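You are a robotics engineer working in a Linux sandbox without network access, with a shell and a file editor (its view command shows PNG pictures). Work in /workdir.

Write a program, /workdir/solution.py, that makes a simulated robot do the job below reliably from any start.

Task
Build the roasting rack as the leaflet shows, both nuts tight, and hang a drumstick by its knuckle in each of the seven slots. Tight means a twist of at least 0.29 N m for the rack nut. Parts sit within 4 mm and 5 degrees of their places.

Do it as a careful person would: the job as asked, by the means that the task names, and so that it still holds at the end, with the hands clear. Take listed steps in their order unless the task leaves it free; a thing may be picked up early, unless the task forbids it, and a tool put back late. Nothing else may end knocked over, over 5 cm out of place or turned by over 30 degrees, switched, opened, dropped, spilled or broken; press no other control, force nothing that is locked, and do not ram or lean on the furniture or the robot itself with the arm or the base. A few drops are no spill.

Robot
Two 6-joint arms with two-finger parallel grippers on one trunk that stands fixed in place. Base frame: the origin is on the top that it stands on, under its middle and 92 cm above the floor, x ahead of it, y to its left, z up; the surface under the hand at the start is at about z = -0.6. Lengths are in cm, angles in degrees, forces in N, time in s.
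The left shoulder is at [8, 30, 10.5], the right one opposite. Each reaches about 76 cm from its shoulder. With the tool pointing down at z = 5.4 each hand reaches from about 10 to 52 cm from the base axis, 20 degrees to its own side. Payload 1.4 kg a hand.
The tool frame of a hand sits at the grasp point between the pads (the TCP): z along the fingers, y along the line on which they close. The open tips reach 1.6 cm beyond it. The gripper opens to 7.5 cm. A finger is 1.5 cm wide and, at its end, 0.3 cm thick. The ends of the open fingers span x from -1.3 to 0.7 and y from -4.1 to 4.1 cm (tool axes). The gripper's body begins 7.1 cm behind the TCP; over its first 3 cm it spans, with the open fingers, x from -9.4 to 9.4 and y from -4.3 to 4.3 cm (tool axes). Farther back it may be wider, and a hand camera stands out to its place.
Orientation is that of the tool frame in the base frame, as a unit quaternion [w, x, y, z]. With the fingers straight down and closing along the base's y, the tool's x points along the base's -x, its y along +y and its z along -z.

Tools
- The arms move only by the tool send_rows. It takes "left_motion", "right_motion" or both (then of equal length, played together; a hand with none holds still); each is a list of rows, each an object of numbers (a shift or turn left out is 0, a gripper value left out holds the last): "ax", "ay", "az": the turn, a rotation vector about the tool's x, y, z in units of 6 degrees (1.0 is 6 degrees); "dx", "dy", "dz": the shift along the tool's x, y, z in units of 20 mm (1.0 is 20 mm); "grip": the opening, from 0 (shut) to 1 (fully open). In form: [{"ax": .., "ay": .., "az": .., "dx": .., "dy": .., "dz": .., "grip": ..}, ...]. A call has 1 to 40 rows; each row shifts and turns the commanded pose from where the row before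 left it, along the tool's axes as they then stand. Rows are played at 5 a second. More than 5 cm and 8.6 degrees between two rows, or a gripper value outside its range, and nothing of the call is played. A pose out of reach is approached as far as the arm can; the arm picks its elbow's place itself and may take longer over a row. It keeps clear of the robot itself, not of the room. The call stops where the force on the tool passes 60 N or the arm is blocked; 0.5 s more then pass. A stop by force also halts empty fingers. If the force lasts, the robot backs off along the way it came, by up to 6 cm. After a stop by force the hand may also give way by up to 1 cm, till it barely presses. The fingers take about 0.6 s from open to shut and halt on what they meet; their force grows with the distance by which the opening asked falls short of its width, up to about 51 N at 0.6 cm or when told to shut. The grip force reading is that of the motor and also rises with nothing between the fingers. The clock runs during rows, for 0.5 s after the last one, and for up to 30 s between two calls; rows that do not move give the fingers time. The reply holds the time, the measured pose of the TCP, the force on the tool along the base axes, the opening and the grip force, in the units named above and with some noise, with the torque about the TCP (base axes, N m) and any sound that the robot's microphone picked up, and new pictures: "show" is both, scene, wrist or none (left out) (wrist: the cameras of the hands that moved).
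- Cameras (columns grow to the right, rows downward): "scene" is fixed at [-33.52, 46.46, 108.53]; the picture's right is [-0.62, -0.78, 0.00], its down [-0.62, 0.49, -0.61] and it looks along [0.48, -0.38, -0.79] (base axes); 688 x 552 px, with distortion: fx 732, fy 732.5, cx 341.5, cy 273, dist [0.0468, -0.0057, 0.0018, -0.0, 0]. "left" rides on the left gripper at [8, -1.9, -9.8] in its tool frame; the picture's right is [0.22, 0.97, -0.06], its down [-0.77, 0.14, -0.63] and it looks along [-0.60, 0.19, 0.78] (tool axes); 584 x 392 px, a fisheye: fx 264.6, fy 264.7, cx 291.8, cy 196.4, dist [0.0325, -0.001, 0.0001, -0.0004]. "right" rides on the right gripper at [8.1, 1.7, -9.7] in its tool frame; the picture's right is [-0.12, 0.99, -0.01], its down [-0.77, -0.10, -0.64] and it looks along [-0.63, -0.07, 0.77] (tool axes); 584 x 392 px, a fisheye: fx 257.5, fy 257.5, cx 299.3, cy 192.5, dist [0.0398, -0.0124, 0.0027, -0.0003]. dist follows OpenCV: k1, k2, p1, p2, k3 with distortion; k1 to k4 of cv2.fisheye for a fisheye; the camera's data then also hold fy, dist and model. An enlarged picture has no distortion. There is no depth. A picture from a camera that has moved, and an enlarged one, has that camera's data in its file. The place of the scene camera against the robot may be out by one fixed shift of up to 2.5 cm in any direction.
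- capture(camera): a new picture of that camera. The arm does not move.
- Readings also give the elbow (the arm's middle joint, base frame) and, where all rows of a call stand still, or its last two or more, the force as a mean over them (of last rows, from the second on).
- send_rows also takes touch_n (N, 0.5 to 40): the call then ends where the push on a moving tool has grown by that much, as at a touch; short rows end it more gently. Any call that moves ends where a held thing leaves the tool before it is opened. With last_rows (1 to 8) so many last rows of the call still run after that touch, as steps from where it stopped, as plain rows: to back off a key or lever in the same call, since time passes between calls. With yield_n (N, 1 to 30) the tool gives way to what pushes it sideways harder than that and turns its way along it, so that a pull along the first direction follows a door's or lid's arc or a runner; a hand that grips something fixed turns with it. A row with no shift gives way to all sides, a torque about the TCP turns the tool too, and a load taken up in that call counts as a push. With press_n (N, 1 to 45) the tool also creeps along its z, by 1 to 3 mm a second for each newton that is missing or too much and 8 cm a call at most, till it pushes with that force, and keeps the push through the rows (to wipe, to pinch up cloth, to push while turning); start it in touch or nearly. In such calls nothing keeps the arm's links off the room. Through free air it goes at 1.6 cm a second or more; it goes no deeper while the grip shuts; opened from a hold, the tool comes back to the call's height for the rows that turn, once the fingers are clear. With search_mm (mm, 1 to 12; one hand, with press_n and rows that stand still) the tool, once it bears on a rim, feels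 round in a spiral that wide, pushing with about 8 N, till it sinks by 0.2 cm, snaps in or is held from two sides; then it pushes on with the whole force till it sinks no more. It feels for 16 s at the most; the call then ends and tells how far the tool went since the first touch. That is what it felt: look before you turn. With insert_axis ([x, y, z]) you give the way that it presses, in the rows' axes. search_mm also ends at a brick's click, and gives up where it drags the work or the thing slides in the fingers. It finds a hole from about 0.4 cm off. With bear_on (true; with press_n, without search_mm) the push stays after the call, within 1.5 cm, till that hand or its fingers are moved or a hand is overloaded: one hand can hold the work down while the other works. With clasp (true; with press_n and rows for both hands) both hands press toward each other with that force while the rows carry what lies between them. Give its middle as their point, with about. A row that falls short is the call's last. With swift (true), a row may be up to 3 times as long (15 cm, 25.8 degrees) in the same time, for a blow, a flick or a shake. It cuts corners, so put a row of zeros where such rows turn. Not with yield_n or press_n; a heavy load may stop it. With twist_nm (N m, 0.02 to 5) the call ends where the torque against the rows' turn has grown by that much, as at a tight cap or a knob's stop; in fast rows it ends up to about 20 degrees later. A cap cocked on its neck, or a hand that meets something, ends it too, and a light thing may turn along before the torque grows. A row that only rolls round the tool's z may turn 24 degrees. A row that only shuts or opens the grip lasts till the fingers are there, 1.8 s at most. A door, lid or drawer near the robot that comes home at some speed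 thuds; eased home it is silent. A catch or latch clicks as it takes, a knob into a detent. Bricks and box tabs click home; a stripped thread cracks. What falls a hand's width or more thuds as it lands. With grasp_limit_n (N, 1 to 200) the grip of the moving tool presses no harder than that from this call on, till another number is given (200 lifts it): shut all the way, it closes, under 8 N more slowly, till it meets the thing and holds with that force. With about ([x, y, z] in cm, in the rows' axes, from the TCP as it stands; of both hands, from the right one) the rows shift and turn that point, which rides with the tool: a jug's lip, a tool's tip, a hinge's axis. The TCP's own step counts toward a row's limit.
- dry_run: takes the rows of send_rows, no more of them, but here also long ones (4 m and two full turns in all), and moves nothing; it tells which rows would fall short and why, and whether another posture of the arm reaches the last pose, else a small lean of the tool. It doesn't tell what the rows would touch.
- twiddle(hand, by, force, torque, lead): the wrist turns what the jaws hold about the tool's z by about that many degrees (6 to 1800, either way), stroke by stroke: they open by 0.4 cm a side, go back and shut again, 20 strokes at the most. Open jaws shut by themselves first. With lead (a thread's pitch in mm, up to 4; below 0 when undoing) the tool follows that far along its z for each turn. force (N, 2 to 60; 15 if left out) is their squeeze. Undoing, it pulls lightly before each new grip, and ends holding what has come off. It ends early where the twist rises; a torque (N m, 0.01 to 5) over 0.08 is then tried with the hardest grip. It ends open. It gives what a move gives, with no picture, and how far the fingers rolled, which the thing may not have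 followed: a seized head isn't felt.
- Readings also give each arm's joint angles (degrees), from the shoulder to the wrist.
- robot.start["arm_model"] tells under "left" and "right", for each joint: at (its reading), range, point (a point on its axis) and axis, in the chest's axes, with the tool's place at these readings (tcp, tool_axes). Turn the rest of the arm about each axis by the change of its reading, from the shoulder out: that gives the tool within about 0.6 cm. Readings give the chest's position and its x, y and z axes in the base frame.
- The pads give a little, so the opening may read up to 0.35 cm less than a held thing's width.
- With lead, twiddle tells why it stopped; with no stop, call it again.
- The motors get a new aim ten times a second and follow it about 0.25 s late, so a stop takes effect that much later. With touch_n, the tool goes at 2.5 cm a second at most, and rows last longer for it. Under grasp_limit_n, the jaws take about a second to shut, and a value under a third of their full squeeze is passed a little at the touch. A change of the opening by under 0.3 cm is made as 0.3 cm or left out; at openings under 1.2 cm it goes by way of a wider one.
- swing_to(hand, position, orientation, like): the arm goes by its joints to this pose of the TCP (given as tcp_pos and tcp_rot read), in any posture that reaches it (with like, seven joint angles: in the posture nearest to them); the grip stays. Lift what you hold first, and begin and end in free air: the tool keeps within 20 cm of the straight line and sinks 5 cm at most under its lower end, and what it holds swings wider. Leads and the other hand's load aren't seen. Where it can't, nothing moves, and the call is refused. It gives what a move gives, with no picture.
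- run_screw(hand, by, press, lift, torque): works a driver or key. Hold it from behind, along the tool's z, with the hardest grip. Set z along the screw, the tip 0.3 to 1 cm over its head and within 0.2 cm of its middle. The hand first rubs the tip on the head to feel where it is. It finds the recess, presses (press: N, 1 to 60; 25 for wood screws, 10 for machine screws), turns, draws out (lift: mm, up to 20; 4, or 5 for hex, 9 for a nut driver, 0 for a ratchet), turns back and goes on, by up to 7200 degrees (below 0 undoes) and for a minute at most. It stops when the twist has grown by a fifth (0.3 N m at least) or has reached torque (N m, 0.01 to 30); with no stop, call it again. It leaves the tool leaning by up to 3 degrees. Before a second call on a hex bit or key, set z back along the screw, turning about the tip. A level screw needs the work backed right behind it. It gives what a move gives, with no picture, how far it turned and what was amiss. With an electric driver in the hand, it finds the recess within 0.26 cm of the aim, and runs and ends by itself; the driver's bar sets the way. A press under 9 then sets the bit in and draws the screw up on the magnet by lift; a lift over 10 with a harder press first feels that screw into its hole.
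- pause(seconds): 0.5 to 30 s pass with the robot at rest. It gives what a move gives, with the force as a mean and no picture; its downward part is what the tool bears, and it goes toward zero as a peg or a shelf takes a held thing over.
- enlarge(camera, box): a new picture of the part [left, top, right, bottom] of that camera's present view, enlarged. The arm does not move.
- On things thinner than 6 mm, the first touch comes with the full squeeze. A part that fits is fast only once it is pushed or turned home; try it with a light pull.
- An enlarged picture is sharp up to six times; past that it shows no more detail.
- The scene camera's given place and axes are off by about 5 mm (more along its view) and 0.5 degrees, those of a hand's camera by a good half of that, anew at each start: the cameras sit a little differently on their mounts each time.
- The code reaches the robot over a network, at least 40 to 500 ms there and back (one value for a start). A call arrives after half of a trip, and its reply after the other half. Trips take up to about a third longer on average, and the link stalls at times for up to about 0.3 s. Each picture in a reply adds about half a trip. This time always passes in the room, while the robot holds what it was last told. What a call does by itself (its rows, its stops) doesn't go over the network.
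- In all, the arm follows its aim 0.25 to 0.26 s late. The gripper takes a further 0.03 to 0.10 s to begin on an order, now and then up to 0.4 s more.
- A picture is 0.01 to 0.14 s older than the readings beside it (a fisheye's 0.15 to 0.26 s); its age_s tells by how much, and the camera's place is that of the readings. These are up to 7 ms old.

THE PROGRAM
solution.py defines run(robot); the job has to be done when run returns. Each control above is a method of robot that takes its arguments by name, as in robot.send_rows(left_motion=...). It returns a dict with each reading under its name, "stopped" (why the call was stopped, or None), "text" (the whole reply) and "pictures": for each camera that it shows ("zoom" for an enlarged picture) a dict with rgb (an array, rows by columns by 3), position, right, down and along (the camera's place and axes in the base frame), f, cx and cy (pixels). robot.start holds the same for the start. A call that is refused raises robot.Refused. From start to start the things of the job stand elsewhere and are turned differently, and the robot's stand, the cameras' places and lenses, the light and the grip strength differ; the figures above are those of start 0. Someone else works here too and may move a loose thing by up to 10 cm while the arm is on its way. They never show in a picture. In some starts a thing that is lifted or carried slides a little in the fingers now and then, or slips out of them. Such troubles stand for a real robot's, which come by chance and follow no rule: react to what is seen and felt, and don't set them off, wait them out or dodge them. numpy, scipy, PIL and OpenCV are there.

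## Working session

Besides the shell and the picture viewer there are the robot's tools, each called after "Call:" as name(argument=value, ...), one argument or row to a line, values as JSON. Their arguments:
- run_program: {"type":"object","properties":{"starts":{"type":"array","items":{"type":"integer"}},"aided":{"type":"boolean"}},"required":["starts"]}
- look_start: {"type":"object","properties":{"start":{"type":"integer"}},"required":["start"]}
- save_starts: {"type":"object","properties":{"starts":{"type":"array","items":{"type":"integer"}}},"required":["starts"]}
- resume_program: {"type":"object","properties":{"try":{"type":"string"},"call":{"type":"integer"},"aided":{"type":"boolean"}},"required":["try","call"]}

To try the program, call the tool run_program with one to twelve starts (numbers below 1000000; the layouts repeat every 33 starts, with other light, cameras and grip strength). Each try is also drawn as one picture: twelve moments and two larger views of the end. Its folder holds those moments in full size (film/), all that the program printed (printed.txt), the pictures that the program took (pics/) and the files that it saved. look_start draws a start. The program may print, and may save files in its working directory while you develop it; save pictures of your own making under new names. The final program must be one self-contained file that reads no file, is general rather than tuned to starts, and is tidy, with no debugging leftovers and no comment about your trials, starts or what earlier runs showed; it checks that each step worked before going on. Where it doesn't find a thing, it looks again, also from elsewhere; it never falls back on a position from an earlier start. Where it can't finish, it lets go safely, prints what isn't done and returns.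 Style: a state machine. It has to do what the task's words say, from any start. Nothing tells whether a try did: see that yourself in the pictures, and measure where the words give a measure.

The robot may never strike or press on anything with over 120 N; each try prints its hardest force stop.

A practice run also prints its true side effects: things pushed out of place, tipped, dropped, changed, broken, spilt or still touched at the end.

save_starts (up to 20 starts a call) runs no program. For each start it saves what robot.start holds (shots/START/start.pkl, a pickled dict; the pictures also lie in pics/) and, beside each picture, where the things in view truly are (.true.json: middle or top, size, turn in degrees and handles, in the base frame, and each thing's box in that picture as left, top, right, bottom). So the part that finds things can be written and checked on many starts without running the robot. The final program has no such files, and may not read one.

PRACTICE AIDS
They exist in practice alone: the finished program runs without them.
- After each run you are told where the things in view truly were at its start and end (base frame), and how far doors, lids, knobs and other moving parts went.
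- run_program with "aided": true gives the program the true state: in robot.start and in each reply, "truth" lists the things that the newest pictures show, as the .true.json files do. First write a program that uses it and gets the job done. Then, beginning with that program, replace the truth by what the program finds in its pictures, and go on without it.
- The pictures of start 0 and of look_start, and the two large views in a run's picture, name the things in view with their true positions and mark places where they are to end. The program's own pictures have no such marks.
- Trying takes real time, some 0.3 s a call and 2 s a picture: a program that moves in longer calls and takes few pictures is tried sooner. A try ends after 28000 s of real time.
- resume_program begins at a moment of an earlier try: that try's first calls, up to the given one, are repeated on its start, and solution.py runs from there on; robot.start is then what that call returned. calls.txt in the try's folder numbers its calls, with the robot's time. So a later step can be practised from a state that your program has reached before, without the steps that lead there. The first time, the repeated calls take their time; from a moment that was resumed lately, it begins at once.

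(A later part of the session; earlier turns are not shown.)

```bash
cd /workdir && ls && wc -l src/*.py
```

```text
a_.py
b.sh
ba.py
cal.py
creep.py
creep2.py
dev.py
drop.py
dry.py
dry.sh
ds.py
ed.py
feas.py
fv.py
jq.py
lag.py
lay.py
lean.py
lg.sh
mkds.py
mont.py
off.py
pc.py
pics
plot.py
runs
sfm.py
shots
solution.py
src
src_ctx5_backup
src_ctx7_backup
start0
sup.py
t_fall.py
t_hold.py
t_k.py
t_n.py
t_tmp.py
t_tmp2.py
tf.py
tf.sh
v.py
   212 src/arm.py
   319 src/cam.py
    21 src/cam0.py
    45 src/dv.py
    36 src/e1.py
    27 src/e10.py
    54 src/e11.py
    18 src/e12.py
    54 src/e13.py
    23 src/e14.py
    43 src/e2.py
    34 src/e3.py
    41 src/e4.py
    29 src/e5.py
    26 src/e6.py
    31 src/e7.py
    11 src/e8.py
    37 src/e9.py
   138 src/find.py
   194 src/fit.py
    24 src/h1.py
    32 src/h2.py
    29 src/h3.py
   762 src/job.py
   129 src/kin.py
   234 src/plan.py
    19 src/rec.py
   210 src/room.py
  2832 total
```

```bash
cd /workdir && sed -n 1,420p src/job.py
```

```text
# ----------------------------------------------------------------- handling
SQUEEZE, EMPTY = {"post": 200, "rail": 200, "nut": 25, "knuckle": 2, "drumstick": 4}, 0.5
ENDS, RAIL_TOP, STUD_TOP = (SOCKET_X, -SOCKET_X), SOCKET_FLOOR + POST_SHOULDER + RAIL_THICKNESS, SOCKET_FLOOR + POST_LENGTH
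# How far a part may be from where it is thought to be: as it lies, in the fingers, and in the rack.
LYING = {"post": (0.25, 0.25, 0.02, 0.1, 0.1, 8), "rail": (0.25, 0.25, 0.03, 0.1, 0.1, 1), "nut": (0.25, 0.25, 0.02, 0, 0, 0),
         "drumstick": (0.25, 0.25, 0.05, 0.5, 0.5, 3)}
HELD = {"post": (0.06, 0.04, 0.06, 0.3, 0.7, 0.3), "rail": (0.1, 0.05, 0.1, 0.5, 2, 0.5), "nut": (0.08, 0.05, 0.08, 0.5, 2, 0.5),
        "drumstick": (0.2, 0.05, 0.2, 3, 6, 0), "knuckle": (0.06, 0.03, 0.06, 0.5, 1, 0.5)}
BUILT = {"tray": (0.2, 0.2, 0.01, 0, 0, 0.7), "post": (0.15, 0.15, 0.1, 0.5, 0.5, 1), "rail": (0.25, 0.25, 0.02, 0.4, 0.4, 1),
         "nut": (0.15, 0.15, 0.06, 0, 0, 0), "drumstick": (0.2, 0.2, 0.03, 1, 1, 0)}


class Lost(Trouble):
    def __init__(self, part):
        super().__init__(f"the {part.kind} is not where it was")
        self.part = part


class Hands:
    """Looking at, taking and setting down parts."""

    def __init__(self, robot):
        self.calibration = Calibration(robot.start)
        self.arms = [Arm(robot, hand, self.calibration) for hand in SIDE]
        self.room = Room(self.arms)
        self.tray = self.rail = self.scale = None
        self.grippy, self.firm_pinch = False, 4.5

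    def holder(self):
        return next((arm for arm in self.arms if arm.load), None)

    def park(self, arm):
        if norm(arm.rest - arm.aim) > 1:
            arm.sweep(self.room.route(arm, arm.rest))

    def travel(self, arm, q):
        self.park(self.room.other(arm))
        arm.sweep(self.room.route(arm, q))

    def go_to(self, arm, target):
        self.travel(arm, arm.nearest(target[None])[0])

    def inspect(self, points, side, reach, margin):
        """A wide and an enlarged picture of some points, from about that side, by the hand that can take them best."""
        target = np.reshape(points, (-1, 3)).mean(0)
        choices = [c for arm in self.arms for c in self.room.viewpoints(arm, target, side, reach)]
        if not choices:
            return []
        _, arm, q = min(choices, key=lambda c: c[0])
        self.travel(arm, q)
        return [arm.glance(), arm.look(points, margin)]

    def move_rack(self, change):
        for part in self.room.parts:
            if part.seat is not None:
                part.T = change @ part.T

    def track(self, part, views, spread, centre=None, shape=None, guess=None):
        """Find a part anew near its place; with the tray or the fitted rail, the whole rack goes along."""
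        guess = part.T if guess is None else guess
        frame = pose(p=corners_of(part.shape(), guess, self.scale).mean(0) if centre is None else centre)
        if part is self.rail:
            covers = [p.corners() for p in self.room.fitted("nut") + self.room.fitted("drumstick")]
            views = [view.without(covers) for view in views]
        fit = refit(OUTLINES[shape or part.shape()], views, guess, self.scale, frame, spread)
        if fit.support < max(0.6 - 0.05 * part.unseen, 0.45):
            part.unseen += 1
            raise Lost(part)
        if part.seat == 0:
            level = [pose(turn(Z, heading(T[:3, 0])), T[:3, 3] * (1, 1, 0)) for T in (fit.T, part.T)]
            self.move_rack(level[0] @ inv(level[1]))
        part.T = fit.T

    def grips(self, arm):
        """Whether the fingers stand as far apart as what they should hold is wide."""
        return -0.35 < arm.opening - WIDTHS[arm.by] * self.scale < 0.3

    def check_hold(self, arm, views):
        """Find the hand's load anew in its pictures; a knuckle, which may show poorly, keeps its last place if need be."""
        tool, knuckle = arm.tool(), arm.by == "knuckle"
        fit = refit(OUTLINES[arm.by], [view.carried(tool) for view in views], tool @ (arm.hold if knuckle else arm.grasped),
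                    self.scale, tool @ pose(p=0.7 * Z), HELD[arm.by], (5, 1, 5, 1, 5, 1))
        if not self.grips(arm) or fit.support <= 0.45 and not knuckle:
            raise Trouble(f"the {arm.by} is not in the fingers as it should be")
        if fit.support > 0.45:
            arm.hold = inv(tool) @ fit.T

    def check_swing(self, arm, views):
        """Find how a drumstick hangs from its knuckle; tells whether it shows well."""
        if not self.grips(arm):
            raise Trouble("the knuckle is not in the fingers as it should be")
        hung = [corners_of("drumstick", p.T, self.scale * np.array([1.1, 1.1, 1])) for p in self.room.fitted("drumstick")]
        tool, views = arm.tool(), [view.without([self.rail.corners(), *hung], self.rail.T[2, 3]) for view in views]
        T = swung(views[0], tool @ pose(p=(-0.1, 0, 0.75)), self.scale)
        pivot = T @ pose(p=KNUCKLE_MIDDLE * self.scale * Z)
        for _ in range(2):
            fit = Fit(OUTLINES["drumstick"], views, T, self.scale, pivot, HELD["drumstick"])
            T = fit.T
        show(fit, fit.guess)
        arm.hold = inv(tool) @ (T if fit.support > 0.4 else dangle(tool, arm.grasped))
        return fit.support > 0.4

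    def past_load(self, arm, views):
        """The views without what the hand's load hides in them."""
        return [view.without([corners_of(arm.load.kind, view.tool @ arm.hold, self.scale)]) for view in views]

    def seize(self, plan, by):
        """Look at the part from close by and take hold of it; the pads centre it and draw it square."""
        arm, part, spread = plan.arm, plan.part, LYING[plan.part.kind]
        P('fetch', by, part.T[:3, 3], arm.hand, float(plan.merit), 'z', (part.T @ plan.grasp)[:3, 2])
        arm.grip(SPANS[by] * self.scale)
        self.go_to(arm, before(part, part.T @ plan.grasp))
        expected = part.points()
        view = arm.look(part.corners(), 3)
        self.track(part, [view], np.maximum(spread, (0, 0, 2 * view.doubt, 0, 0, 0)))
        if norm(part.points() - expected).max() > 1.2:
            raise Trouble(f"the {part.kind} has moved")
        if part.kind == "rail":
            arm.slide(shifted(part.T @ plan.grasp, 1.7 * Z))
            self.track(part, [arm.glance()], spread)
            arm.creep(shifted(part.T @ plan.grasp, 1.7 * Z))
        elif norm(part.points() - expected).max() > 0.4:
            arm.slide(before(part, part.T @ plan.grasp))
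        arm.slide(part.T @ plan.grasp, 0.7)
        arm.creep(part.T @ plan.grasp)
        P('miss', (inv(part.T @ plan.grasp) @ arm.tool())[:3, 3], arm.force, 'sag', arm.sag)
        if part.kind == "drumstick":
            arm.pinch(WIDTHS[by] * self.scale, SQUEEZE[by])
        else:
            arm.grip(0, SQUEEZE[by])
        P('open', arm.opening - WIDTHS[by] * self.scale, arm.grip_force)
        off, arm.by = inv(arm.tool()) @ part.T @ plan.grasp, by
        arm.hold = arm.grasped = pose(turn(turn_of(off) * Y), off[:3, 3] * (1, 0, 1)) @ inv(plan.grasp)
        if not self.grips(arm):
            raise Trouble(f"the fingers have missed the {by}")
        arm.load, arm.lift = part, arm.tool()[None]

    def fetch(self, plan, by):
        """Take a part and lift it; a drumstick is first raised in a light pinch, in which its knuckle can turn."""
        self.seize(plan, by)
        arm, plan.part.home = plan.arm, plan.part.T
        rises = raising(plan.part) if by == "knuckle" else np.zeros((1, 3))
        arm.lift = shifted(arm.tool(), np.vstack([rises, rises[-1] + np.outer(np.arange(1, 8), 0.6 * Z)]))
        if by == "knuckle":
            arm.follow(arm.lift[1:-7], give=60)
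            arm.grip(0, SQUEEZE[by] if self.grippy else self.firm_pinch)
        arm.follow(arm.lift[-7:], give=60)

    def let_go(self, arm, place):
        """Take the push off, open the fingers and draw back from the load, which should then rest at this place."""
        part, part.T = arm.load, place
        arm.send([arm.q])
        arm.grip((HANGING_SPAN if arm.by == "knuckle" else SPANS[arm.by]) * self.scale, 5 if part.kind == "drumstick" else 200)
        arm.load = None
        arm.slide(before(part, arm.tool()), 0.7, give=40)

    def put_back(self, arm):
        self.go_to(arm, arm.lift[-1])
        arm.follow(arm.lift[::-1], give=60)
        self.let_go(arm, arm.load.home)

    def lose(self, part):
        if part in self.room.parts:
            self.room.parts.remove(part)
            self.room.missing.append(part)
            part.seat, part.turns, part.twists = 0 if part is self.tray else None, 0, []

    def enter(self, arm, meeting, measure, lookouts, points, press):
        """Press these points of the load on a rim and feel round till they sink in.

        meeting() is the load's pose on the rim, and the lookouts are poses in its frame; measure(views) finds the rim anew."""
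        def aim(height):
            return shifted(meeting(), height * Z) @ inv(arm.hold)

        def misses():
            return apply(arm.tool() @ arm.hold, points) - apply(meeting(), points)

        def sight():
            return [arm.glance(), arm.look([apply(T, points) for T in (meeting(), arm.tool() @ arm.hold)], 3)]

        for _ in range(4):
            views = []
            for lookout in lookouts:
                self.go_to(arm, meeting() @ lookout @ inv(arm.hold))
                views += sight()
            self.check_hold(arm, views)
            measure(self.past_load(arm, views))
            arm.slide(aim(0.6), 0.4)
            for _ in range(3):
                arm.creep(aim(0.4), apply(arm.hold, points), 0.06)
                measure(self.past_load(arm, sight()))
                P('above', misses().ravel(), 'sag', arm.sag)
                if norm(misses()[:, :2]).max() < 0.1:
                    break
            arm.bear(aim(-0.2), press - 0.2)
            for radius in (0, 0.25, 0.4, 0.55, 0.7):
                if radius:
                    arm.circle(aim(-0.2), radius, press - 0.2)
                P('circled' if radius else 'below', misses().ravel(), arm.force)
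                if misses()[:, 2].mean() < -0.45 * press:
                    arm.follow([aim(-press)] * 2)
                    P('pushed', misses().ravel(), arm.force)
                if misses()[:, 2].max() < -0.55 * press:
                    return
            arm.grasped = shifted(arm.grasped, -max(misses()[:, 2].min() + 0.1, 0) * arm.tool()[2, :3])
            arm.slide(aim(2), 0.5, give=40)
        raise Trouble(f"the {arm.load.kind} does not go in")


# ------------------------------------------------------------------ the job
# Angles of the right arm from which its camera looks over the counter; the left arm mirrors them.
SURVEY = np.array([(3, -8, 82, 84, 0, 0), (22, -12, 84, 86, -25, 60), (8, -5, 79, 86, 20, -100), (20, -12, 88, 76, 0, 20),
                   (30, 0, 74, 86, -25, 110), (38, 5, 69, 86, 25, -50), (48, 15, 59, 76, -10, 30), (55, -5, 83, 82, -30, -20),
                   (50, 12, 62, 86, 10, -112), (65, 12, 64, 86, -25, 85)], float)
COUNTS = {"rail": 1, "drumstick": 7, "post": 2, "nut": 2}
SINKING_PER_TURN, FREE_TURNS = 0.085, 4.5
MOST_TROUBLES, MOST_SEARCHES = 30, 6


class Job(Hands):
    """The state machine: each state is a method that returns the name of the next one."""

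    def __init__(self, robot):
        super().__init__(robot)
        self.mirages, self.troubles = [], []
        self.part, self.checked, self.searches, self.refusal = None, False, 0, robot.Refused

    def run(self):
        state = "rise"
        while state:
            P('STATE', state); self.state = state; checkpoint(state, self)
            try:
                state = getattr(self, state)()
            except (Trouble, self.refusal) as trouble:
                print(f"{state}: {trouble}")
                P('TROUBLE', state, trouble)
                self.troubles.append(trouble)
                state = "recover" if len(self.troubles) < MOST_TROUBLES else "finish"

    # Finding the parts
    def rise(self):
        """Lift the hands to where their cameras can look over the counter."""
        shares = np.arange(1, 11) / 10
        self.arms[0].grip(1.1)
        for arm in self.arms:
            T = arm.tool()
            pitches = turn(unit(np.cross(T[:3, 3] - foot(arm.hand), Z)), 35 * shares)
            arm.send(arm.nearest(pose(pitches @ T[:3, :3], T[:3, 3] + np.outer(shares, Z) * (25 - T[2, 3]))))
            arm.grip(1.1)
            arm.sweep([self.outlooks(arm)[0]])
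        return "survey"

    @staticmethod
    def outlooks(arm):
        return SURVEY * np.where([1, 0, 0, 0, 1, 1], -SIDE[arm.hand], 1)

    def scan(self):
        views = []
        for arm in self.arms[::-1]:
            for q in self.outlooks(arm) + self.room.random.normal(0, 3 * min(self.searches, 2), SURVEY.shape) * (1, 0, 0, 0, 0, 0):
                arm.sweep([q])
                views.append(arm.picture(*WIDE))
            arm.sweep([self.outlooks(arm)[0]])
        return views

    def survey(self):
        """Calibrate the arms on the counter, and find the parts and the tall things around them."""
        views = self.calibration.learn(self.scan())
        self.views = views
        tray = max(find_tray(views), key=lambda f: f.merit, default=None)
        if tray is None or tray.support < 0.7:
            self.searches += 1
            return "survey" if self.searches < 3 else "finish"
        self.scale, self.tray = tray.scale, Part("tray", tray.T, tray.scale)
        self.tray.seat = 0
        self.room.parts.append(self.tray)
        self.room.missing = [Part(kind, self.tray.at(0, 14, 0), self.scale) for kind, count in COUNTS.items() for _ in range(count)]
        self.rail = self.room.missing[0]
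        for arm in self.arms:
            arm.rest[0] = SIDE[arm.hand] * np.clip(1.5 * (SIDE[arm.hand] * tray.T[1, 3] - 6), 0, 40)
        self.adopt(views, "rail")
        self.adopt(views, "drumstick")
        self.room.chart(views)
        self.room.fence()
        views += self.look_round(self.tray.at(0, 14, 6)[:3, 3], 32)
        self.adopt(views, "post")
        self.adopt(views, "nut")
        return "choose"

    def look_round(self, centre, reach):
        sides = turn(Z, self.room.random.uniform(0, 120) + np.arange(3) * 120) @ (0.6, 0, 1)
        return [view for side in sides for view in self.inspect(centre, side, reach, 17)]

    def adopt(self, views, kind, near=None):
        """Give the missing parts of a kind the best free places at which the views show one; strayed ones are sought near a point."""
        def credit(fit):
            place = fit.T[:3, 3]
            doubt = 0.1 * sum(norm(place - mirage) < 1.5 for mirage in self.mirages)
            if kind in ("post", "nut"):
                doubt += 0.006 * max(min(norm(place[:2] - part.T[:2, 3]) for part in wanted) - 15, 0)
            if near is not None:
                doubt += norm((place - near)[:2]) > 25 or self.room.to_surroundings(place[None], 0)[0] < 0.3
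            return fit.merit - doubt

        wanted = [p for p in self.room.missing if p.kind == kind]
        if kind == "tray":
            fits = [f for f in find_tray(views) if abs(f.scale / self.scale - 1) < 0.015 and norm((f.T - self.tray.T)[:3, 3]) < 12]
        else:
            fits = find(views, kind, self.scale, COUNTS[kind] + 5, near is not None)
        for fit in sorted(fits, key=credit, reverse=True): P('cand', kind, fit.T[:3, 3], fit.T[:3, 2], float(fit.merit), fit.support, float(credit(fit)))
        for fit in sorted([f for f in fits if f.support > 0.55 and credit(f) > 0.25], key=credit, reverse=True):
            if wanted and (kind == "tray" or self.room.overlap(wanted[0], fit.T, [self.tray] * (fit.support > 0.8)) < 0.45):
                part = wanted.pop(0)
                if kind == "tray":
                    self.move_rack(fit.T @ inv(part.T))
                part.T = fit.T
                self.room.missing.remove(part)
                self.room.parts.append(part)
                P('adopt', kind, fit.T[:3, 3], fit.T[:3, 2], float(fit.merit), fit.support)
        self.room.fence()

    def search(self):
        """Look for a missing part: where it was last, then at ever other places round the tray."""
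        part, self.searches = self.room.missing[0], self.searches + 1
        if self.searches > MOST_SEARCHES:
            return "finish"
        places = [self.tray.at(*spot, 0) for spot in ((22, 6), (-22, 6), (0, 14), (0, -8))]
        places = [part.T, *sorted(places, key=lambda T: norm((T - part.T)[:2, 3])), part.T]
        centre = places[self.searches - 1][:3, 3] * (1, 1, 0) + 3 * Z
        self.adopt(self.look_round(centre, 32), part.kind, centre)
        if part not in self.room.missing:
            self.searches = 0
        return "choose"

    def choose(self):
        """The leaflet's next step."""
        if self.room.missing:
            return "search"
        if self.room.loose("post"):
            return "stand_post"
        if self.room.loose("rail"):
            return "lay_rail"
        if not all(nut.tight() for nut in self.room.all("nut")):
            return "fit_nut"
        if self.room.loose("drumstick"):
            return "hang_drumstick"
        if not self.checked:
            return "check"
        return "reseat_drumstick" if self.askew() else "finish"

    def candidates(self, kind):
        """The arms and the parts among which to choose: just the one that is held, if there is one."""
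        if self.holder() and self.holder().load.kind != kind:
            self.put_back(self.holder())
        return ([self.holder()], [self.holder().load]) if self.holder() else (self.arms, self.room.loose(kind))

    def free_seats(self, kind, seats):
        return [seat for seat in seats if seat not in [p.seat for p in self.room.all(kind)]]

    def take(self, plan, by):
        """Settle on a plan and get its part into the hand, unless it is in the rack."""
        self.part, self.checked = plan.part, False
        if plan.merit < HOPELESS:
            self.mirages.append(plan.part.T[:3, 3])
            raise Trouble(f"no hand can move the {plan.part.kind}")
        if not plan.arm.load and plan.part.seat is None:
            self.fetch(plan, by)
        return plan.arm, plan.part, plan.goal

    def ease(self, plan, replan, enough):
        """Where a plan's merit is not enough, carry its part to where replan() does better; tells whether it did."""
        part, start, onward = plan.part, plan.part.T, []
        if plan.merit > enough or self.holder() or part.seat is not None or part.shifts > 3:
            return False
        stops = stopovers(self.room, part, self.tray)
        for part.T in stops:
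            onward.append(replan().merit)
        part.T, better = start, np.greater(onward, plan.merit + 0.25)
        if not better.any():
            return False
        worth = (np.interp(onward, (-13, -8, -1, enough + 0.6), (-3.5, -1.5, -1, enough + 0.6)) - 0.03 * norm((stops - self.tray.T)[:, :2, 3]))[better]
        carry = best(plan_carry(self.room, arm, part, stops[better], 4, worth - worth.max()) for arm in self.arms)
        P('ease', part.kind, float(plan.merit), float(max(onward)), float(carry.merit), carry.goal[:3, 3], carry.goal[:3, 2])
        if carry.merit < max(plan.merit, HOPELESS):
            return False
        arm, _, stop = self.take(carry, part.kind)
        part.shifts += 1
        self.go_to(arm, shifted(stop, 4 * Z) @ inv(arm.hold))
        self.check_hold(arm, [arm.glance()])
        arm.slide(shifted(stop, -0.3 * Z) @ inv(arm.hold), 0.5)
        self.let_go(arm, stop)
        return True

    # Building the rack
    def stand_post(self):
        tray, depth, (arms, posts) = self.tray, SOCKET_TOP - SOCKET_FLOOR, self.candidates("post")

        def plan_for(post, x):
            goals = tray.at(x, 0, SOCKET_FLOOR) @ pose(turn(Z, range(0, 360, 90)))
            return best(plan_carry(self.room, arm, post, goals, 5) for arm in arms)

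        plan = best(share_out([[plan_for(post, x) for x in self.free_seats("post", ENDS)] for post in posts]))
        seat = inv(tray.T) @ plan.goal
        end = math.copysign(SOCKET_X, seat[0, 3])
        if self.ease(plan, lambda: plan_for(plan.part, end), -0.3):
            return "choose"
        arm, post, _ = self.take(plan, "post")

        def over_floor(height):
            return shifted(tray.T @ seat, height * self.scale * Z)

        def short():
            return (arm.tool() @ arm.hold - over_floor(0))[2, 3]

        self.enter(arm, lambda: over_floor(depth), lambda views: self.track(tray, views, BUILT["tray"], over_floor(depth)[:3, 3]),
                   pose(p=np.outer((4.5, 2.5), Z)), [(0, 0, 0)], 1.1)
        arm.slide(over_floor(-1.1) @ inv(arm.hold), 0.4)
        if short() > 0.3:
```

```bash
cd /workdir && sed -n 420,762p src/job.py
```

```text
        if short() > 0.3:
            arm.circle(over_floor(short() - 0.2) @ inv(arm.hold), 0.3, 1.1)
            arm.slide(over_floor(-1.1) @ inv(arm.hold), 0.4)
        P('home', (inv(over_floor(0)) @ arm.tool() @ arm.hold)[:3, 3], arm.force)
        left = short()
        if left > depth / 2:
            raise Trouble("the post does not go home")
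        post.seat = end
        self.let_go(arm, over_floor(0))
        self.track(post, [arm.look(post.points())], BUILT["post"], post.T[:3, 3])
        return "check" if left > 0.35 else "choose"

    def lay_rail(self):
        """Lay the rail on the studs with its four slots to the front, if need be by way of a rest across the tray."""
        tray, holes, (arms, _) = self.tray, np.outer(ENDS, X * self.scale), self.candidates("rail")

        def plan_anew():
            return best(plan_carry(self.room, arm, self.rail, tray.at(0, 0, RAIL_TOP)[None], 3.5) for arm in arms)

        plan = plan_anew()
        if self.ease(plan, plan_anew, 0.1):
            return "choose"
        arm, rail, _ = self.take(plan, "rail")
        self.enter(arm, lambda: tray.at(0, 0, STUD_TOP + RAIL_THICKNESS), lambda views: self.track(tray, views, BUILT["tray"], shape="frame"),
                   [pose(p=2 * Z)], holes, 0.9)
        arm.slide(tray.at(0, 0, RAIL_TOP - 0.5) @ inv(arm.hold), 0.3)
        P('home', (apply(arm.tool() @ arm.hold, holes) - apply(tray.at(0, 0, RAIL_TOP), holes)).ravel(), arm.force)
        self.let_go(arm, tray.at(0, 0, RAIL_TOP))
        self.track(rail, [arm.look(rail.points())], (0.2, 0.2, 0.1, 1, 1, 1))
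        P('rail', (inv(tray.T) @ rail.T)[:3, 3] / self.scale, turn_of(inv(tray.T) @ rail.T))
        if norm(apply(rail.T, holes) - apply(tray.at(0, 0, RAIL_TOP), holes)).max() > 0.7:
            raise Trouble("the rail is not on both studs")
        rail.seat, rail.T = 0, tray.at(0, 0, RAIL_TOP)
        return "choose"

    def fit_nut(self):
        """Set a nut on its stud, or go on with one that is not tight yet, and turn it till it resists."""
        begun = [nut for nut in self.room.fitted("nut") if not nut.tight()]
        arms, loose = self.candidates("nut")
        end = begun[0].seat if begun else self.free_seats("nut", ENDS)[0]
        ways = {arm: [turning(self.room, arm, self.rail, end, lean) for lean in range(5, 36, 5)] for arm in arms}

        def plan_for(nuts):
            return best(plan_nut(self.room, arm, nut, ways[arm]) for arm in arms for nut in nuts)

        plan = plan_for(begun[:1] or loose)
        if self.ease(plan, lambda: plan_for([plan.part]), 0):
            return "choose"
        arm, nut, (_, grasp, high, low, brace) = self.take(plan, "nut")
        P('stroke', high, low, grasp[0, 2], None if brace is None else brace[:3, 2:].T.ravel())
        helper, (high, low) = self.room.other(arm), heading(self.rail.T[:3, 0]) + (high, low)
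        if arm.load:
            self.start_nut(arm, next(p for p in self.room.all("post") if p.seat == end), high, low)
        else:
            arm.by = "nut"
            arm.grip(SPANS["nut"] * self.scale)
            self.go_to(arm, before(nut, self.round_nut(nut, low) @ grasp))
            self.track(nut, [arm.glance(), arm.look(nut.points(), 3)], BUILT["nut"])
            arm.slide(self.round_nut(nut, low) @ grasp, 0.7)
        braced = brace is not None and nut.failures < 3 and self.brace(helper, self.rail.T @ brace)
        self.screw(arm, nut, grasp, high, low, (1.0 if braced else 2.6) + 0.5 * min(len(nut.twists), 2))
        arm.grip(SPANS["nut"] * self.scale)
        if braced:
            helper.slide(shifted(helper.tool(), 3 * Z), 0.7, give=40)
            self.park(helper)
        arm.slide(before(nut, arm.tool()), give=40)
        if len(nut.twists) > 9 and not nut.tight():
            raise Trouble("the nut does not get tight")
        return "check"

    def start_nut(self, arm, post, high, low):
        """Measure the stud from two sides, set the nut on it and give it a first turn."""
        nut = arm.load
        arm.hold = arm.grasped = arm.grasped @ pose(turn(Z, heading(inv(arm.grasped)[:3, 1]) - 90))

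        def on_stud(yaw, height=0.0):
            return pose(turn(Z, yaw), post.at(0, 0, POST_LENGTH)[:3, 3] + height * Z)

        def measure(views):
            if (arm.tool() @ arm.hold - on_stud(0))[2, 3] > 1.2:
                self.track(self.rail, views, BUILT["rail"], on_stud(0)[:3, 3])
                post.T = self.rail.at(post.seat, 0, SOCKET_FLOOR - RAIL_TOP)
                self.track(post, views[1::2], (0.12, 0.12, 0.05, 0, 0, 0), shape="stud")
                self.track(post, views[-1:], (0.1, 0.1, 0.01, 0, 0, 0), shape="stud")

        self.enter(arm, lambda: on_stud(high), measure, pose(turn(Z, (max(low - high, -90), 0)), 1.9 * Z), [(0, 0, 0)], 0.8)
        arm.follow(on_stud(np.linspace(high, low, 20), -0.9) @ inv(arm.hold))
        nut.seat, nut.T, nut.turns, arm.load = post.seat, on_stud(0, -0.65), (high - low) / 360, None

    def brace(self, helper, spot):
        """Bear on the rack with a hand's fingertips, so that it can't turn with a nut; tells whether there was a way."""
        helper.grip(BRACING_SPAN)
        try:
            way = self.room.route(helper, helper.nearest(shifted(spot, 3 * Z)[None])[0])
        except Trouble:
            P('NO BRACE')
            return False
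        helper.sweep(way)
        helper.glance()
        helper.slide(shifted(spot, 0.5 * Z), 0.7)
        helper.creep(shifted(spot, 0.4 * Z), within=0.15)
        helper.bear(spot, 1.5)
        P('braced', (helper.tool() - spot)[:3, 3], helper.force)
        return True

    def round_nut(self, nut, yaw, press=0.0):
        """Frames on a fitted nut's axis, a little above the rail."""
        return pose(turn(Z, yaw), (*nut.T[:2, 3], self.rail.at(nut.seat, 0, 0.4)[2, 3] - press))

    def screw(self, arm, nut, grasp, high, low, press):
        """Run a nut down stroke by stroke: lightly and fast at first, then with a firm grip, feeling the twist."""
        yaws = np.linspace(high, low, 2 + int((high - low) / 15))
        for _ in range(int(12 * 360 / (high - low))):
            arm.grip(SPANS["nut"] * self.scale)
            arm.follow(self.round_nut(nut, yaws[-2::-1]) @ grasp, swift=True)
            nut.T[2, 3] = self.rail.at(nut.seat, 0, max(0.6 - SINKING_PER_TURN * nut.turns, 0))[2, 3]
            self.track(nut, [arm.glance(), arm.look(nut.points(), 3)], BUILT["nut"])
            arm.creep(self.round_nut(nut, high) @ grasp, within=0.12)
            firm = nut.turns > FREE_TURNS * self.scale
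            arm.grip(0, 200 if firm else 12)
            if not self.grips(arm):
                raise Trouble("the fingers have missed the nut")
            nut.turns += (high - low) / 360
            if not firm:
                arm.follow(self.round_nut(nut, yaws[1:], 0.4) @ grasp, swift=True)
                arm.idle_twists.append(arm.torque[2])
                P('fast', arm.opening, arm.force, arm.torque)
            elif (twist := self.wrench(arm, nut, grasp, high, low, press)) > 0.2:
                return nut.twists.append(twist)
        raise Trouble("the nut does not get tight")

    def wrench(self, arm, nut, grasp, yaw, low, press):
        """One firm stroke that bears down on the rack; it ends where the twist, which it gives, is enough or grows no more."""
        twists = [0.0, 0.0]
        arm.slide(self.round_nut(nut, yaw, press) @ grasp, 0.5)
        while yaw > low:
            yaw = max(yaw - np.interp(max(twists[-3:]), (0.05, 0.1, 0.3), (24, 10, 3)), low)
            arm.follow([self.round_nut(nut, yaw, press) @ grasp] * 2, swift=True)
            twists.append(arm.torque[2] - np.median(arm.idle_twists[-30:]))
            if max(twists) < 0.06:
                arm.idle_twists.append(arm.torque[2])
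            steady = np.convolve(twists, (0.5, 0.5), "valid")
            slipping = twists[-1] < max(twists) - 0.1 or steady[-3:].max() < steady[:-3].max(initial=0) + 0.02
            if steady[-1] > TWIST_AIM or steady.max() > 0.2 and slipping:
                break
        P('wrench', float(nut.turns), np.array(twists[2:]), float(np.median(arm.idle_twists[-30:])), arm.opening, arm.force, self.room.other(arm).hand, arm.reply[self.room.other(arm).hand + '_wrist_force'])
        arm.send([arm.q])
        return steady.max()

    # Hanging the drumsticks
    def hang_drumstick(self):
        """Share the loose drumsticks out among the free slots, and hang one in the first open row."""
        rail, slots, arm = self.rail, self.free_seats("drumstick", SLOTS), self.holder()
        row = [slot for slot in slots if slot[1] == slots[0][1]]
        ways = {(arm, slot): hanging_ways(self.room, arm, rail, slot) for arm in self.arms for slot in slots}
        if arm:
            slot = max(row, key=lambda slot: ways[arm, slot][2].max())
        else:
            table = [plan_drumstick(self.room, part, slots, ways) for part in self.room.loose("drumstick")]
            plan = best(plan for plan in share_out(table, [1.1 if slot in row else 1 for slot in slots]) if plan.goal in row)
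            if not plan.part.upright() and self.ease(plan, lambda: plan_drumstick(self.room, plan.part, [plan.goal], ways)[0], -0.1):
                return "choose"
            arm, _, slot = self.take(plan, "knuckle")
        tool, views = self.bring_upright(arm, slot)
        self.track(rail, self.past_load(arm, views), BUILT["rail"], knuckle_spot(rail, slot, 0, 0))
        arm.slide(self.over_slot(arm, tool, slot, *HANGING_WAY[1]), 0.7)
        views = self.sight_knuckle(arm)
        self.check_hold(arm, views)
        self.track(rail, self.past_load(arm, views), BUILT["rail"], knuckle_spot(rail, slot, 0, 0))
        # Fingertips that brush the rail shake the hanging drumsticks out of their slots, so they stay above it.
        up = max(0.35 - lowest_tip(inv(rail.T) @ self.over_slot(arm, tool, slot, 0, 0), HANGING_SPAN), 0.3) / self.scale
        arm.creep(self.over_slot(arm, tool, slot, HANGING_WAY[1][0], up + 0.2))
        arm.slide(self.over_slot(arm, tool, slot, 0, up + 0.2), 0.4)
        self.set_down_knuckle(arm, tool, slot, up)
        return "choose"

    def bring_upright(self, arm, slot):
        """Bring the drumstick before its slot; gives the tool's turn at which it hangs straight, and pictures from there.

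        Where it sticks at a slant that the hand can't make up for, the hand leans till the weight turns it between the pads."""
        yaw, lean, merit = hanging_ways(self.room, arm, self.rail, slot)
        lag, reached = 0, None
        for _ in range(9):
            views = self.sight_knuckle(arm)
            clear = self.check_swing(arm, views)
            straight = lean_of(arm.hold[:3, 2])
            lag, amiss = max(lag, abs(straight - lean_of(arm.tool()[2, :3]))), abs(lean - straight)
            self.grippy |= clear and lag > 3.3 * self.firm_pinch
            k = np.argmax(merit - amiss / 150 - 0.7 * (amiss > 3) + (0.25 if clear else -0.25) * (yaw == reached)
                          + self.room.whim(arm.load, len(merit)) / 3)
            tool = plumb(yaw[k], arm.hold[:3, 2])
            P('upright', float(straight), 'slant', float(straight - lean_of(arm.tool()[2, :3])), 'tilt', float(arm.hold[1, 2]), 'way', float(yaw[k]), lean[k], float(merit[k]), arm.grip_force, apply(arm.hold, KNUCKLE_MIDDLE * self.scale * Z))
            if amiss[k] > 3:
                self.lean_over(arm, lean[k] + math.copysign(lag, lean[k] - straight))
                lag, reached = 0, None
            elif clear and yaw[k] == reached:
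                return tool, views
            else:
                # With the camera on the rail's side, the meat shows only from higher up and farther out.
                hidden = np.clip(-slot[1] * tool[:3, 0] @ self.rail.T[:3, 1], 0, 1)
                arm.squeeze, reached = self.firm_pinch, yaw[k]
                self.go_to(arm, self.over_slot(arm, tool, slot, *HANGING_WAY[0] + hidden * np.array([0.9, 3.1])))
        raise Trouble("the drumstick does not hang straight")

    def lean_over(self, arm, lean):
        """Go to the nearest pose in free air in which the hand leans so far."""
        for spread in (0.3, 0.6, 1, 1, 1.5, 1.5):
            tool, aside = arm.tool(), self.room.random.normal(0, spread, (1000, 4))
            q, _ = self.room.roomy(arm, leaning(heading(tool[:3, 1]) - 90 + 120 * aside[:, 3], lean, tool[:3, 3] + 15 * aside[:, :3], TIP))
            if len(q):
                return self.travel(arm, q[effort(q, arm.aim).argmin()])
        raise Trouble("there is no room to lean the hand")

    def over_slot(self, arm, tool, slot, out, up):
        """The pose, turned like this tool, that puts the held knuckle so far out of its slot and above the rail.
        It allows for the knuckle's slipping toward the camera's side as the fingers open."""
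        spot = knuckle_spot(self.rail, slot, out - 0.2 * slot[1] * tool[:3, 0] @ self.rail.T[:3, 1], up)
        return shifted(tool, spot - apply(tool @ arm.hold, KNUCKLE_MIDDLE * self.scale * Z))

    @staticmethod
    def sight_knuckle(arm):
        return [arm.glance(), arm.look((arm.tool() @ arm.hold)[:3, 3] - Z, 4)]

    def set_down_knuckle(self, arm, tool, slot, up):
        part, target = arm.load, self.over_slot(arm, tool, slot, 0, up)
        P('slid', (arm.tool() - target)[:3, 3])
        arm.creep(target, within=0.12, tries=3)
        self.check_hold(arm, self.sight_knuckle(arm))
        P('held', arm.opening, float(up), 'tip', float(lowest_tip(inv(self.rail.T) @ arm.tool(), arm.opening)), apply(arm.hold, KNUCKLE_MIDDLE * self.scale * Z), 'at', apply(inv(self.rail.T), (arm.tool() @ arm.hold)[:3, 3]) / self.scale - (slot[0], 0, 0))
        if norm((self.over_slot(arm, arm.tool(), slot, 0, up) - arm.tool())[:3, 3] * (1, 1, 0.6)) > 0.5:
            arm.slide(self.over_slot(arm, tool, slot, *HANGING_WAY[0]), 0.5)
            raise Trouble("the drumstick does not go into its slot")
        part.seat = slot
        self.let_go(arm, self.place_of(part))
        self.track(part, [arm.look(part.T[:3, 3], 4)], BUILT["drumstick"])
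        P('hung', slot, apply(inv(self.rail.T), part.T[:3, 3]) / self.scale - (slot[0], 0, 0))

    def place_of(self, drumstick):
        return self.rail.at(drumstick.seat[0], drumstick.seat[1] * HANGING_PLACE, 0)

    def askew(self):
        """The hanging drumsticks that have crept toward their slots' mouths."""
        return [p for p in self.room.fitted("drumstick") if (inv(self.place_of(p)) @ p.T)[1, 3] * p.seat[1] > 0.32 + 0.05 * p.failures]

    def reseat_drumstick(self):
        part, plans = self.askew()[0], []
        for arm in self.arms:
            yaw, lean, merit = hanging_ways(self.room, arm, self.rail, part.seat, [part])
            k = (merit + self.room.whim(part, len(merit))).argmax()
            pick = leaning(yaw[k], lean[k], part.at(0, 0, KNUCKLE_MIDDLE)[:3, 3], tip_depth(0.45, lean[k]))
            plans.append(Plan(merit[k], arm, part, inv(part.T) @ pick, part.seat))
        arm, _, slot = self.take(best(plans), "knuckle")
        self.seize(best(plans), "knuckle")
        part.seat, part.failures, tool = None, part.failures + 1, arm.tool()
        arm.follow([shifted(tool, 0.5 * Z), *line(shifted(tool, 0.5 * Z), self.over_slot(arm, tool, slot, 0, 0.5), 0.3)])
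        self.set_down_knuckle(arm, tool, slot, 0.4)
        return "choose"

    # Checking, recovering and ending
    def check(self):
        """Look over the rack from several sides, and find each of its topmost parts anew."""
        topped = self.rail.seat is not None
        base, height = (self.rail, RAIL_TOP) if topped else (self.tray, RAIL_TOP / 2)
        views = [view for x in (-9, 9) for side in (-0.6 * X, 0.2 * X)
                 for view in self.inspect(self.tray.at(x, 0, height)[:3, 3], Z + side, 22, 9)]
        if not self.find_rack(base, views):
            self.lose(self.tray if self.room.fitted("nut") else base)
            return "choose"
        for part in self.room.fitted("nut") + self.room.fitted("drumstick") if topped else self.room.fitted("post"):
            try:
                self.track(part, best_views(views, part.corners()), np.maximum(BUILT[part.kind], (0, 0, 0.2, 0, 0, 0)))
            except Lost:
                self.lose(part)
            P('seen', part.kind, part.seat, (inv(base.T) @ part.T)[:3, 3] / self.scale)
            if part.kind == "post" and part.T[2, 3] > SOCKET_FLOOR + 0.3:
                part.seat = None
            if part.tight() and (inv(base.T) @ part.T)[2, 3] > 0.3:
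                part.twists = []
                raise Trouble("a nut is stuck above the rail")
        self.checked = True
        return "choose"

    def find_rack(self, base, views):
        """Find the tray or the fitted rail at its place or, if the rack has slid, anywhere in the views."""
        def guesses():
            yield base.T
            for T in level_matches(views, OUTLINES[base.kind], pose(p=base.T[2, 3] * Z), self.scale, 1):
                yield T @ pose(turn(Z, 180 * (T[:3, 0] @ base.T[:3, 0] < 0)))

        for guess in guesses():
            with contextlib.suppress(Lost):
                self.track(base, views, BUILT[base.kind], guess=guess)
                return True
        return False

    def recover(self):
        """Note what is lost, open empty hands, draw up from what they are close to, and put back what will not go in."""
        if self.tray is None:
            return "survey" if len(self.troubles) < 3 else "finish"
        lost = getattr(self.troubles[-1], "part", None)
        if lost and lost.seat is None:
            self.mirages.append(lost.T[:3, 3])
            self.lose(lost)
        if self.part:
            self.part.failures += 1
        for arm in self.arms:
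            if arm.load:
                arm.wait(4)
                if arm.opening < EMPTY:
                    if arm.by == "knuckle":
                        self.grippy, self.firm_pinch = False, min(self.firm_pinch + 1.2, 8)
                    arm.load.T = arm.tool()
                    self.lose(arm.load)
                    arm.load = None
            if not arm.load and arm.span == 0:
                arm.grip(min(arm.opening + 1.6, FULL_OPENING))
            lacking = 2 - self.room.clearance(arm, arm.q[None])[0]
            if lacking > 0 and not (arm.load and arm.by == "knuckle"):
                with contextlib.suppress(Trouble):
                    arm.slide(shifted(arm.tool(), max(lacking, 4) * Z), 0.7, give=60)
        arm = self.holder()
        if arm and (arm.load.failures % 3 == 2 or arm.by == "drumstick" or not self.grips(arm)):
            self.put_back(arm)
        elif not arm and self.part and self.part.seat is None and self.part.failures % 3 == 2:
            self.lose(self.part)
        return "check" if lost and lost.seat is not None else "choose"

    def finish(self):
        """Set down what is still held, take the hands clear and tell what isn't done."""
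        for arm in self.arms:
            with contextlib.suppress(Trouble):
                if arm.load:
                    self.put_back(arm)
                if self.tray:
                    self.park(arm)
        placed = collections.Counter(p.kind for p in self.room.parts if p.seat is not None and (p.kind != "nut" or p.tight()))
        left = [f"{count - placed[kind]} of {count} {kind}(s)" for kind, count in COUNTS.items() if placed[kind] < count]
        left += ["the last check"] * (not left and (not self.checked or bool(self.room.missing or self.askew())))
        print("Not done: " + ", ".join(left) if left else "Done: the rack is built and loaded.")


def run(robot):
    Job(robot).run()
```

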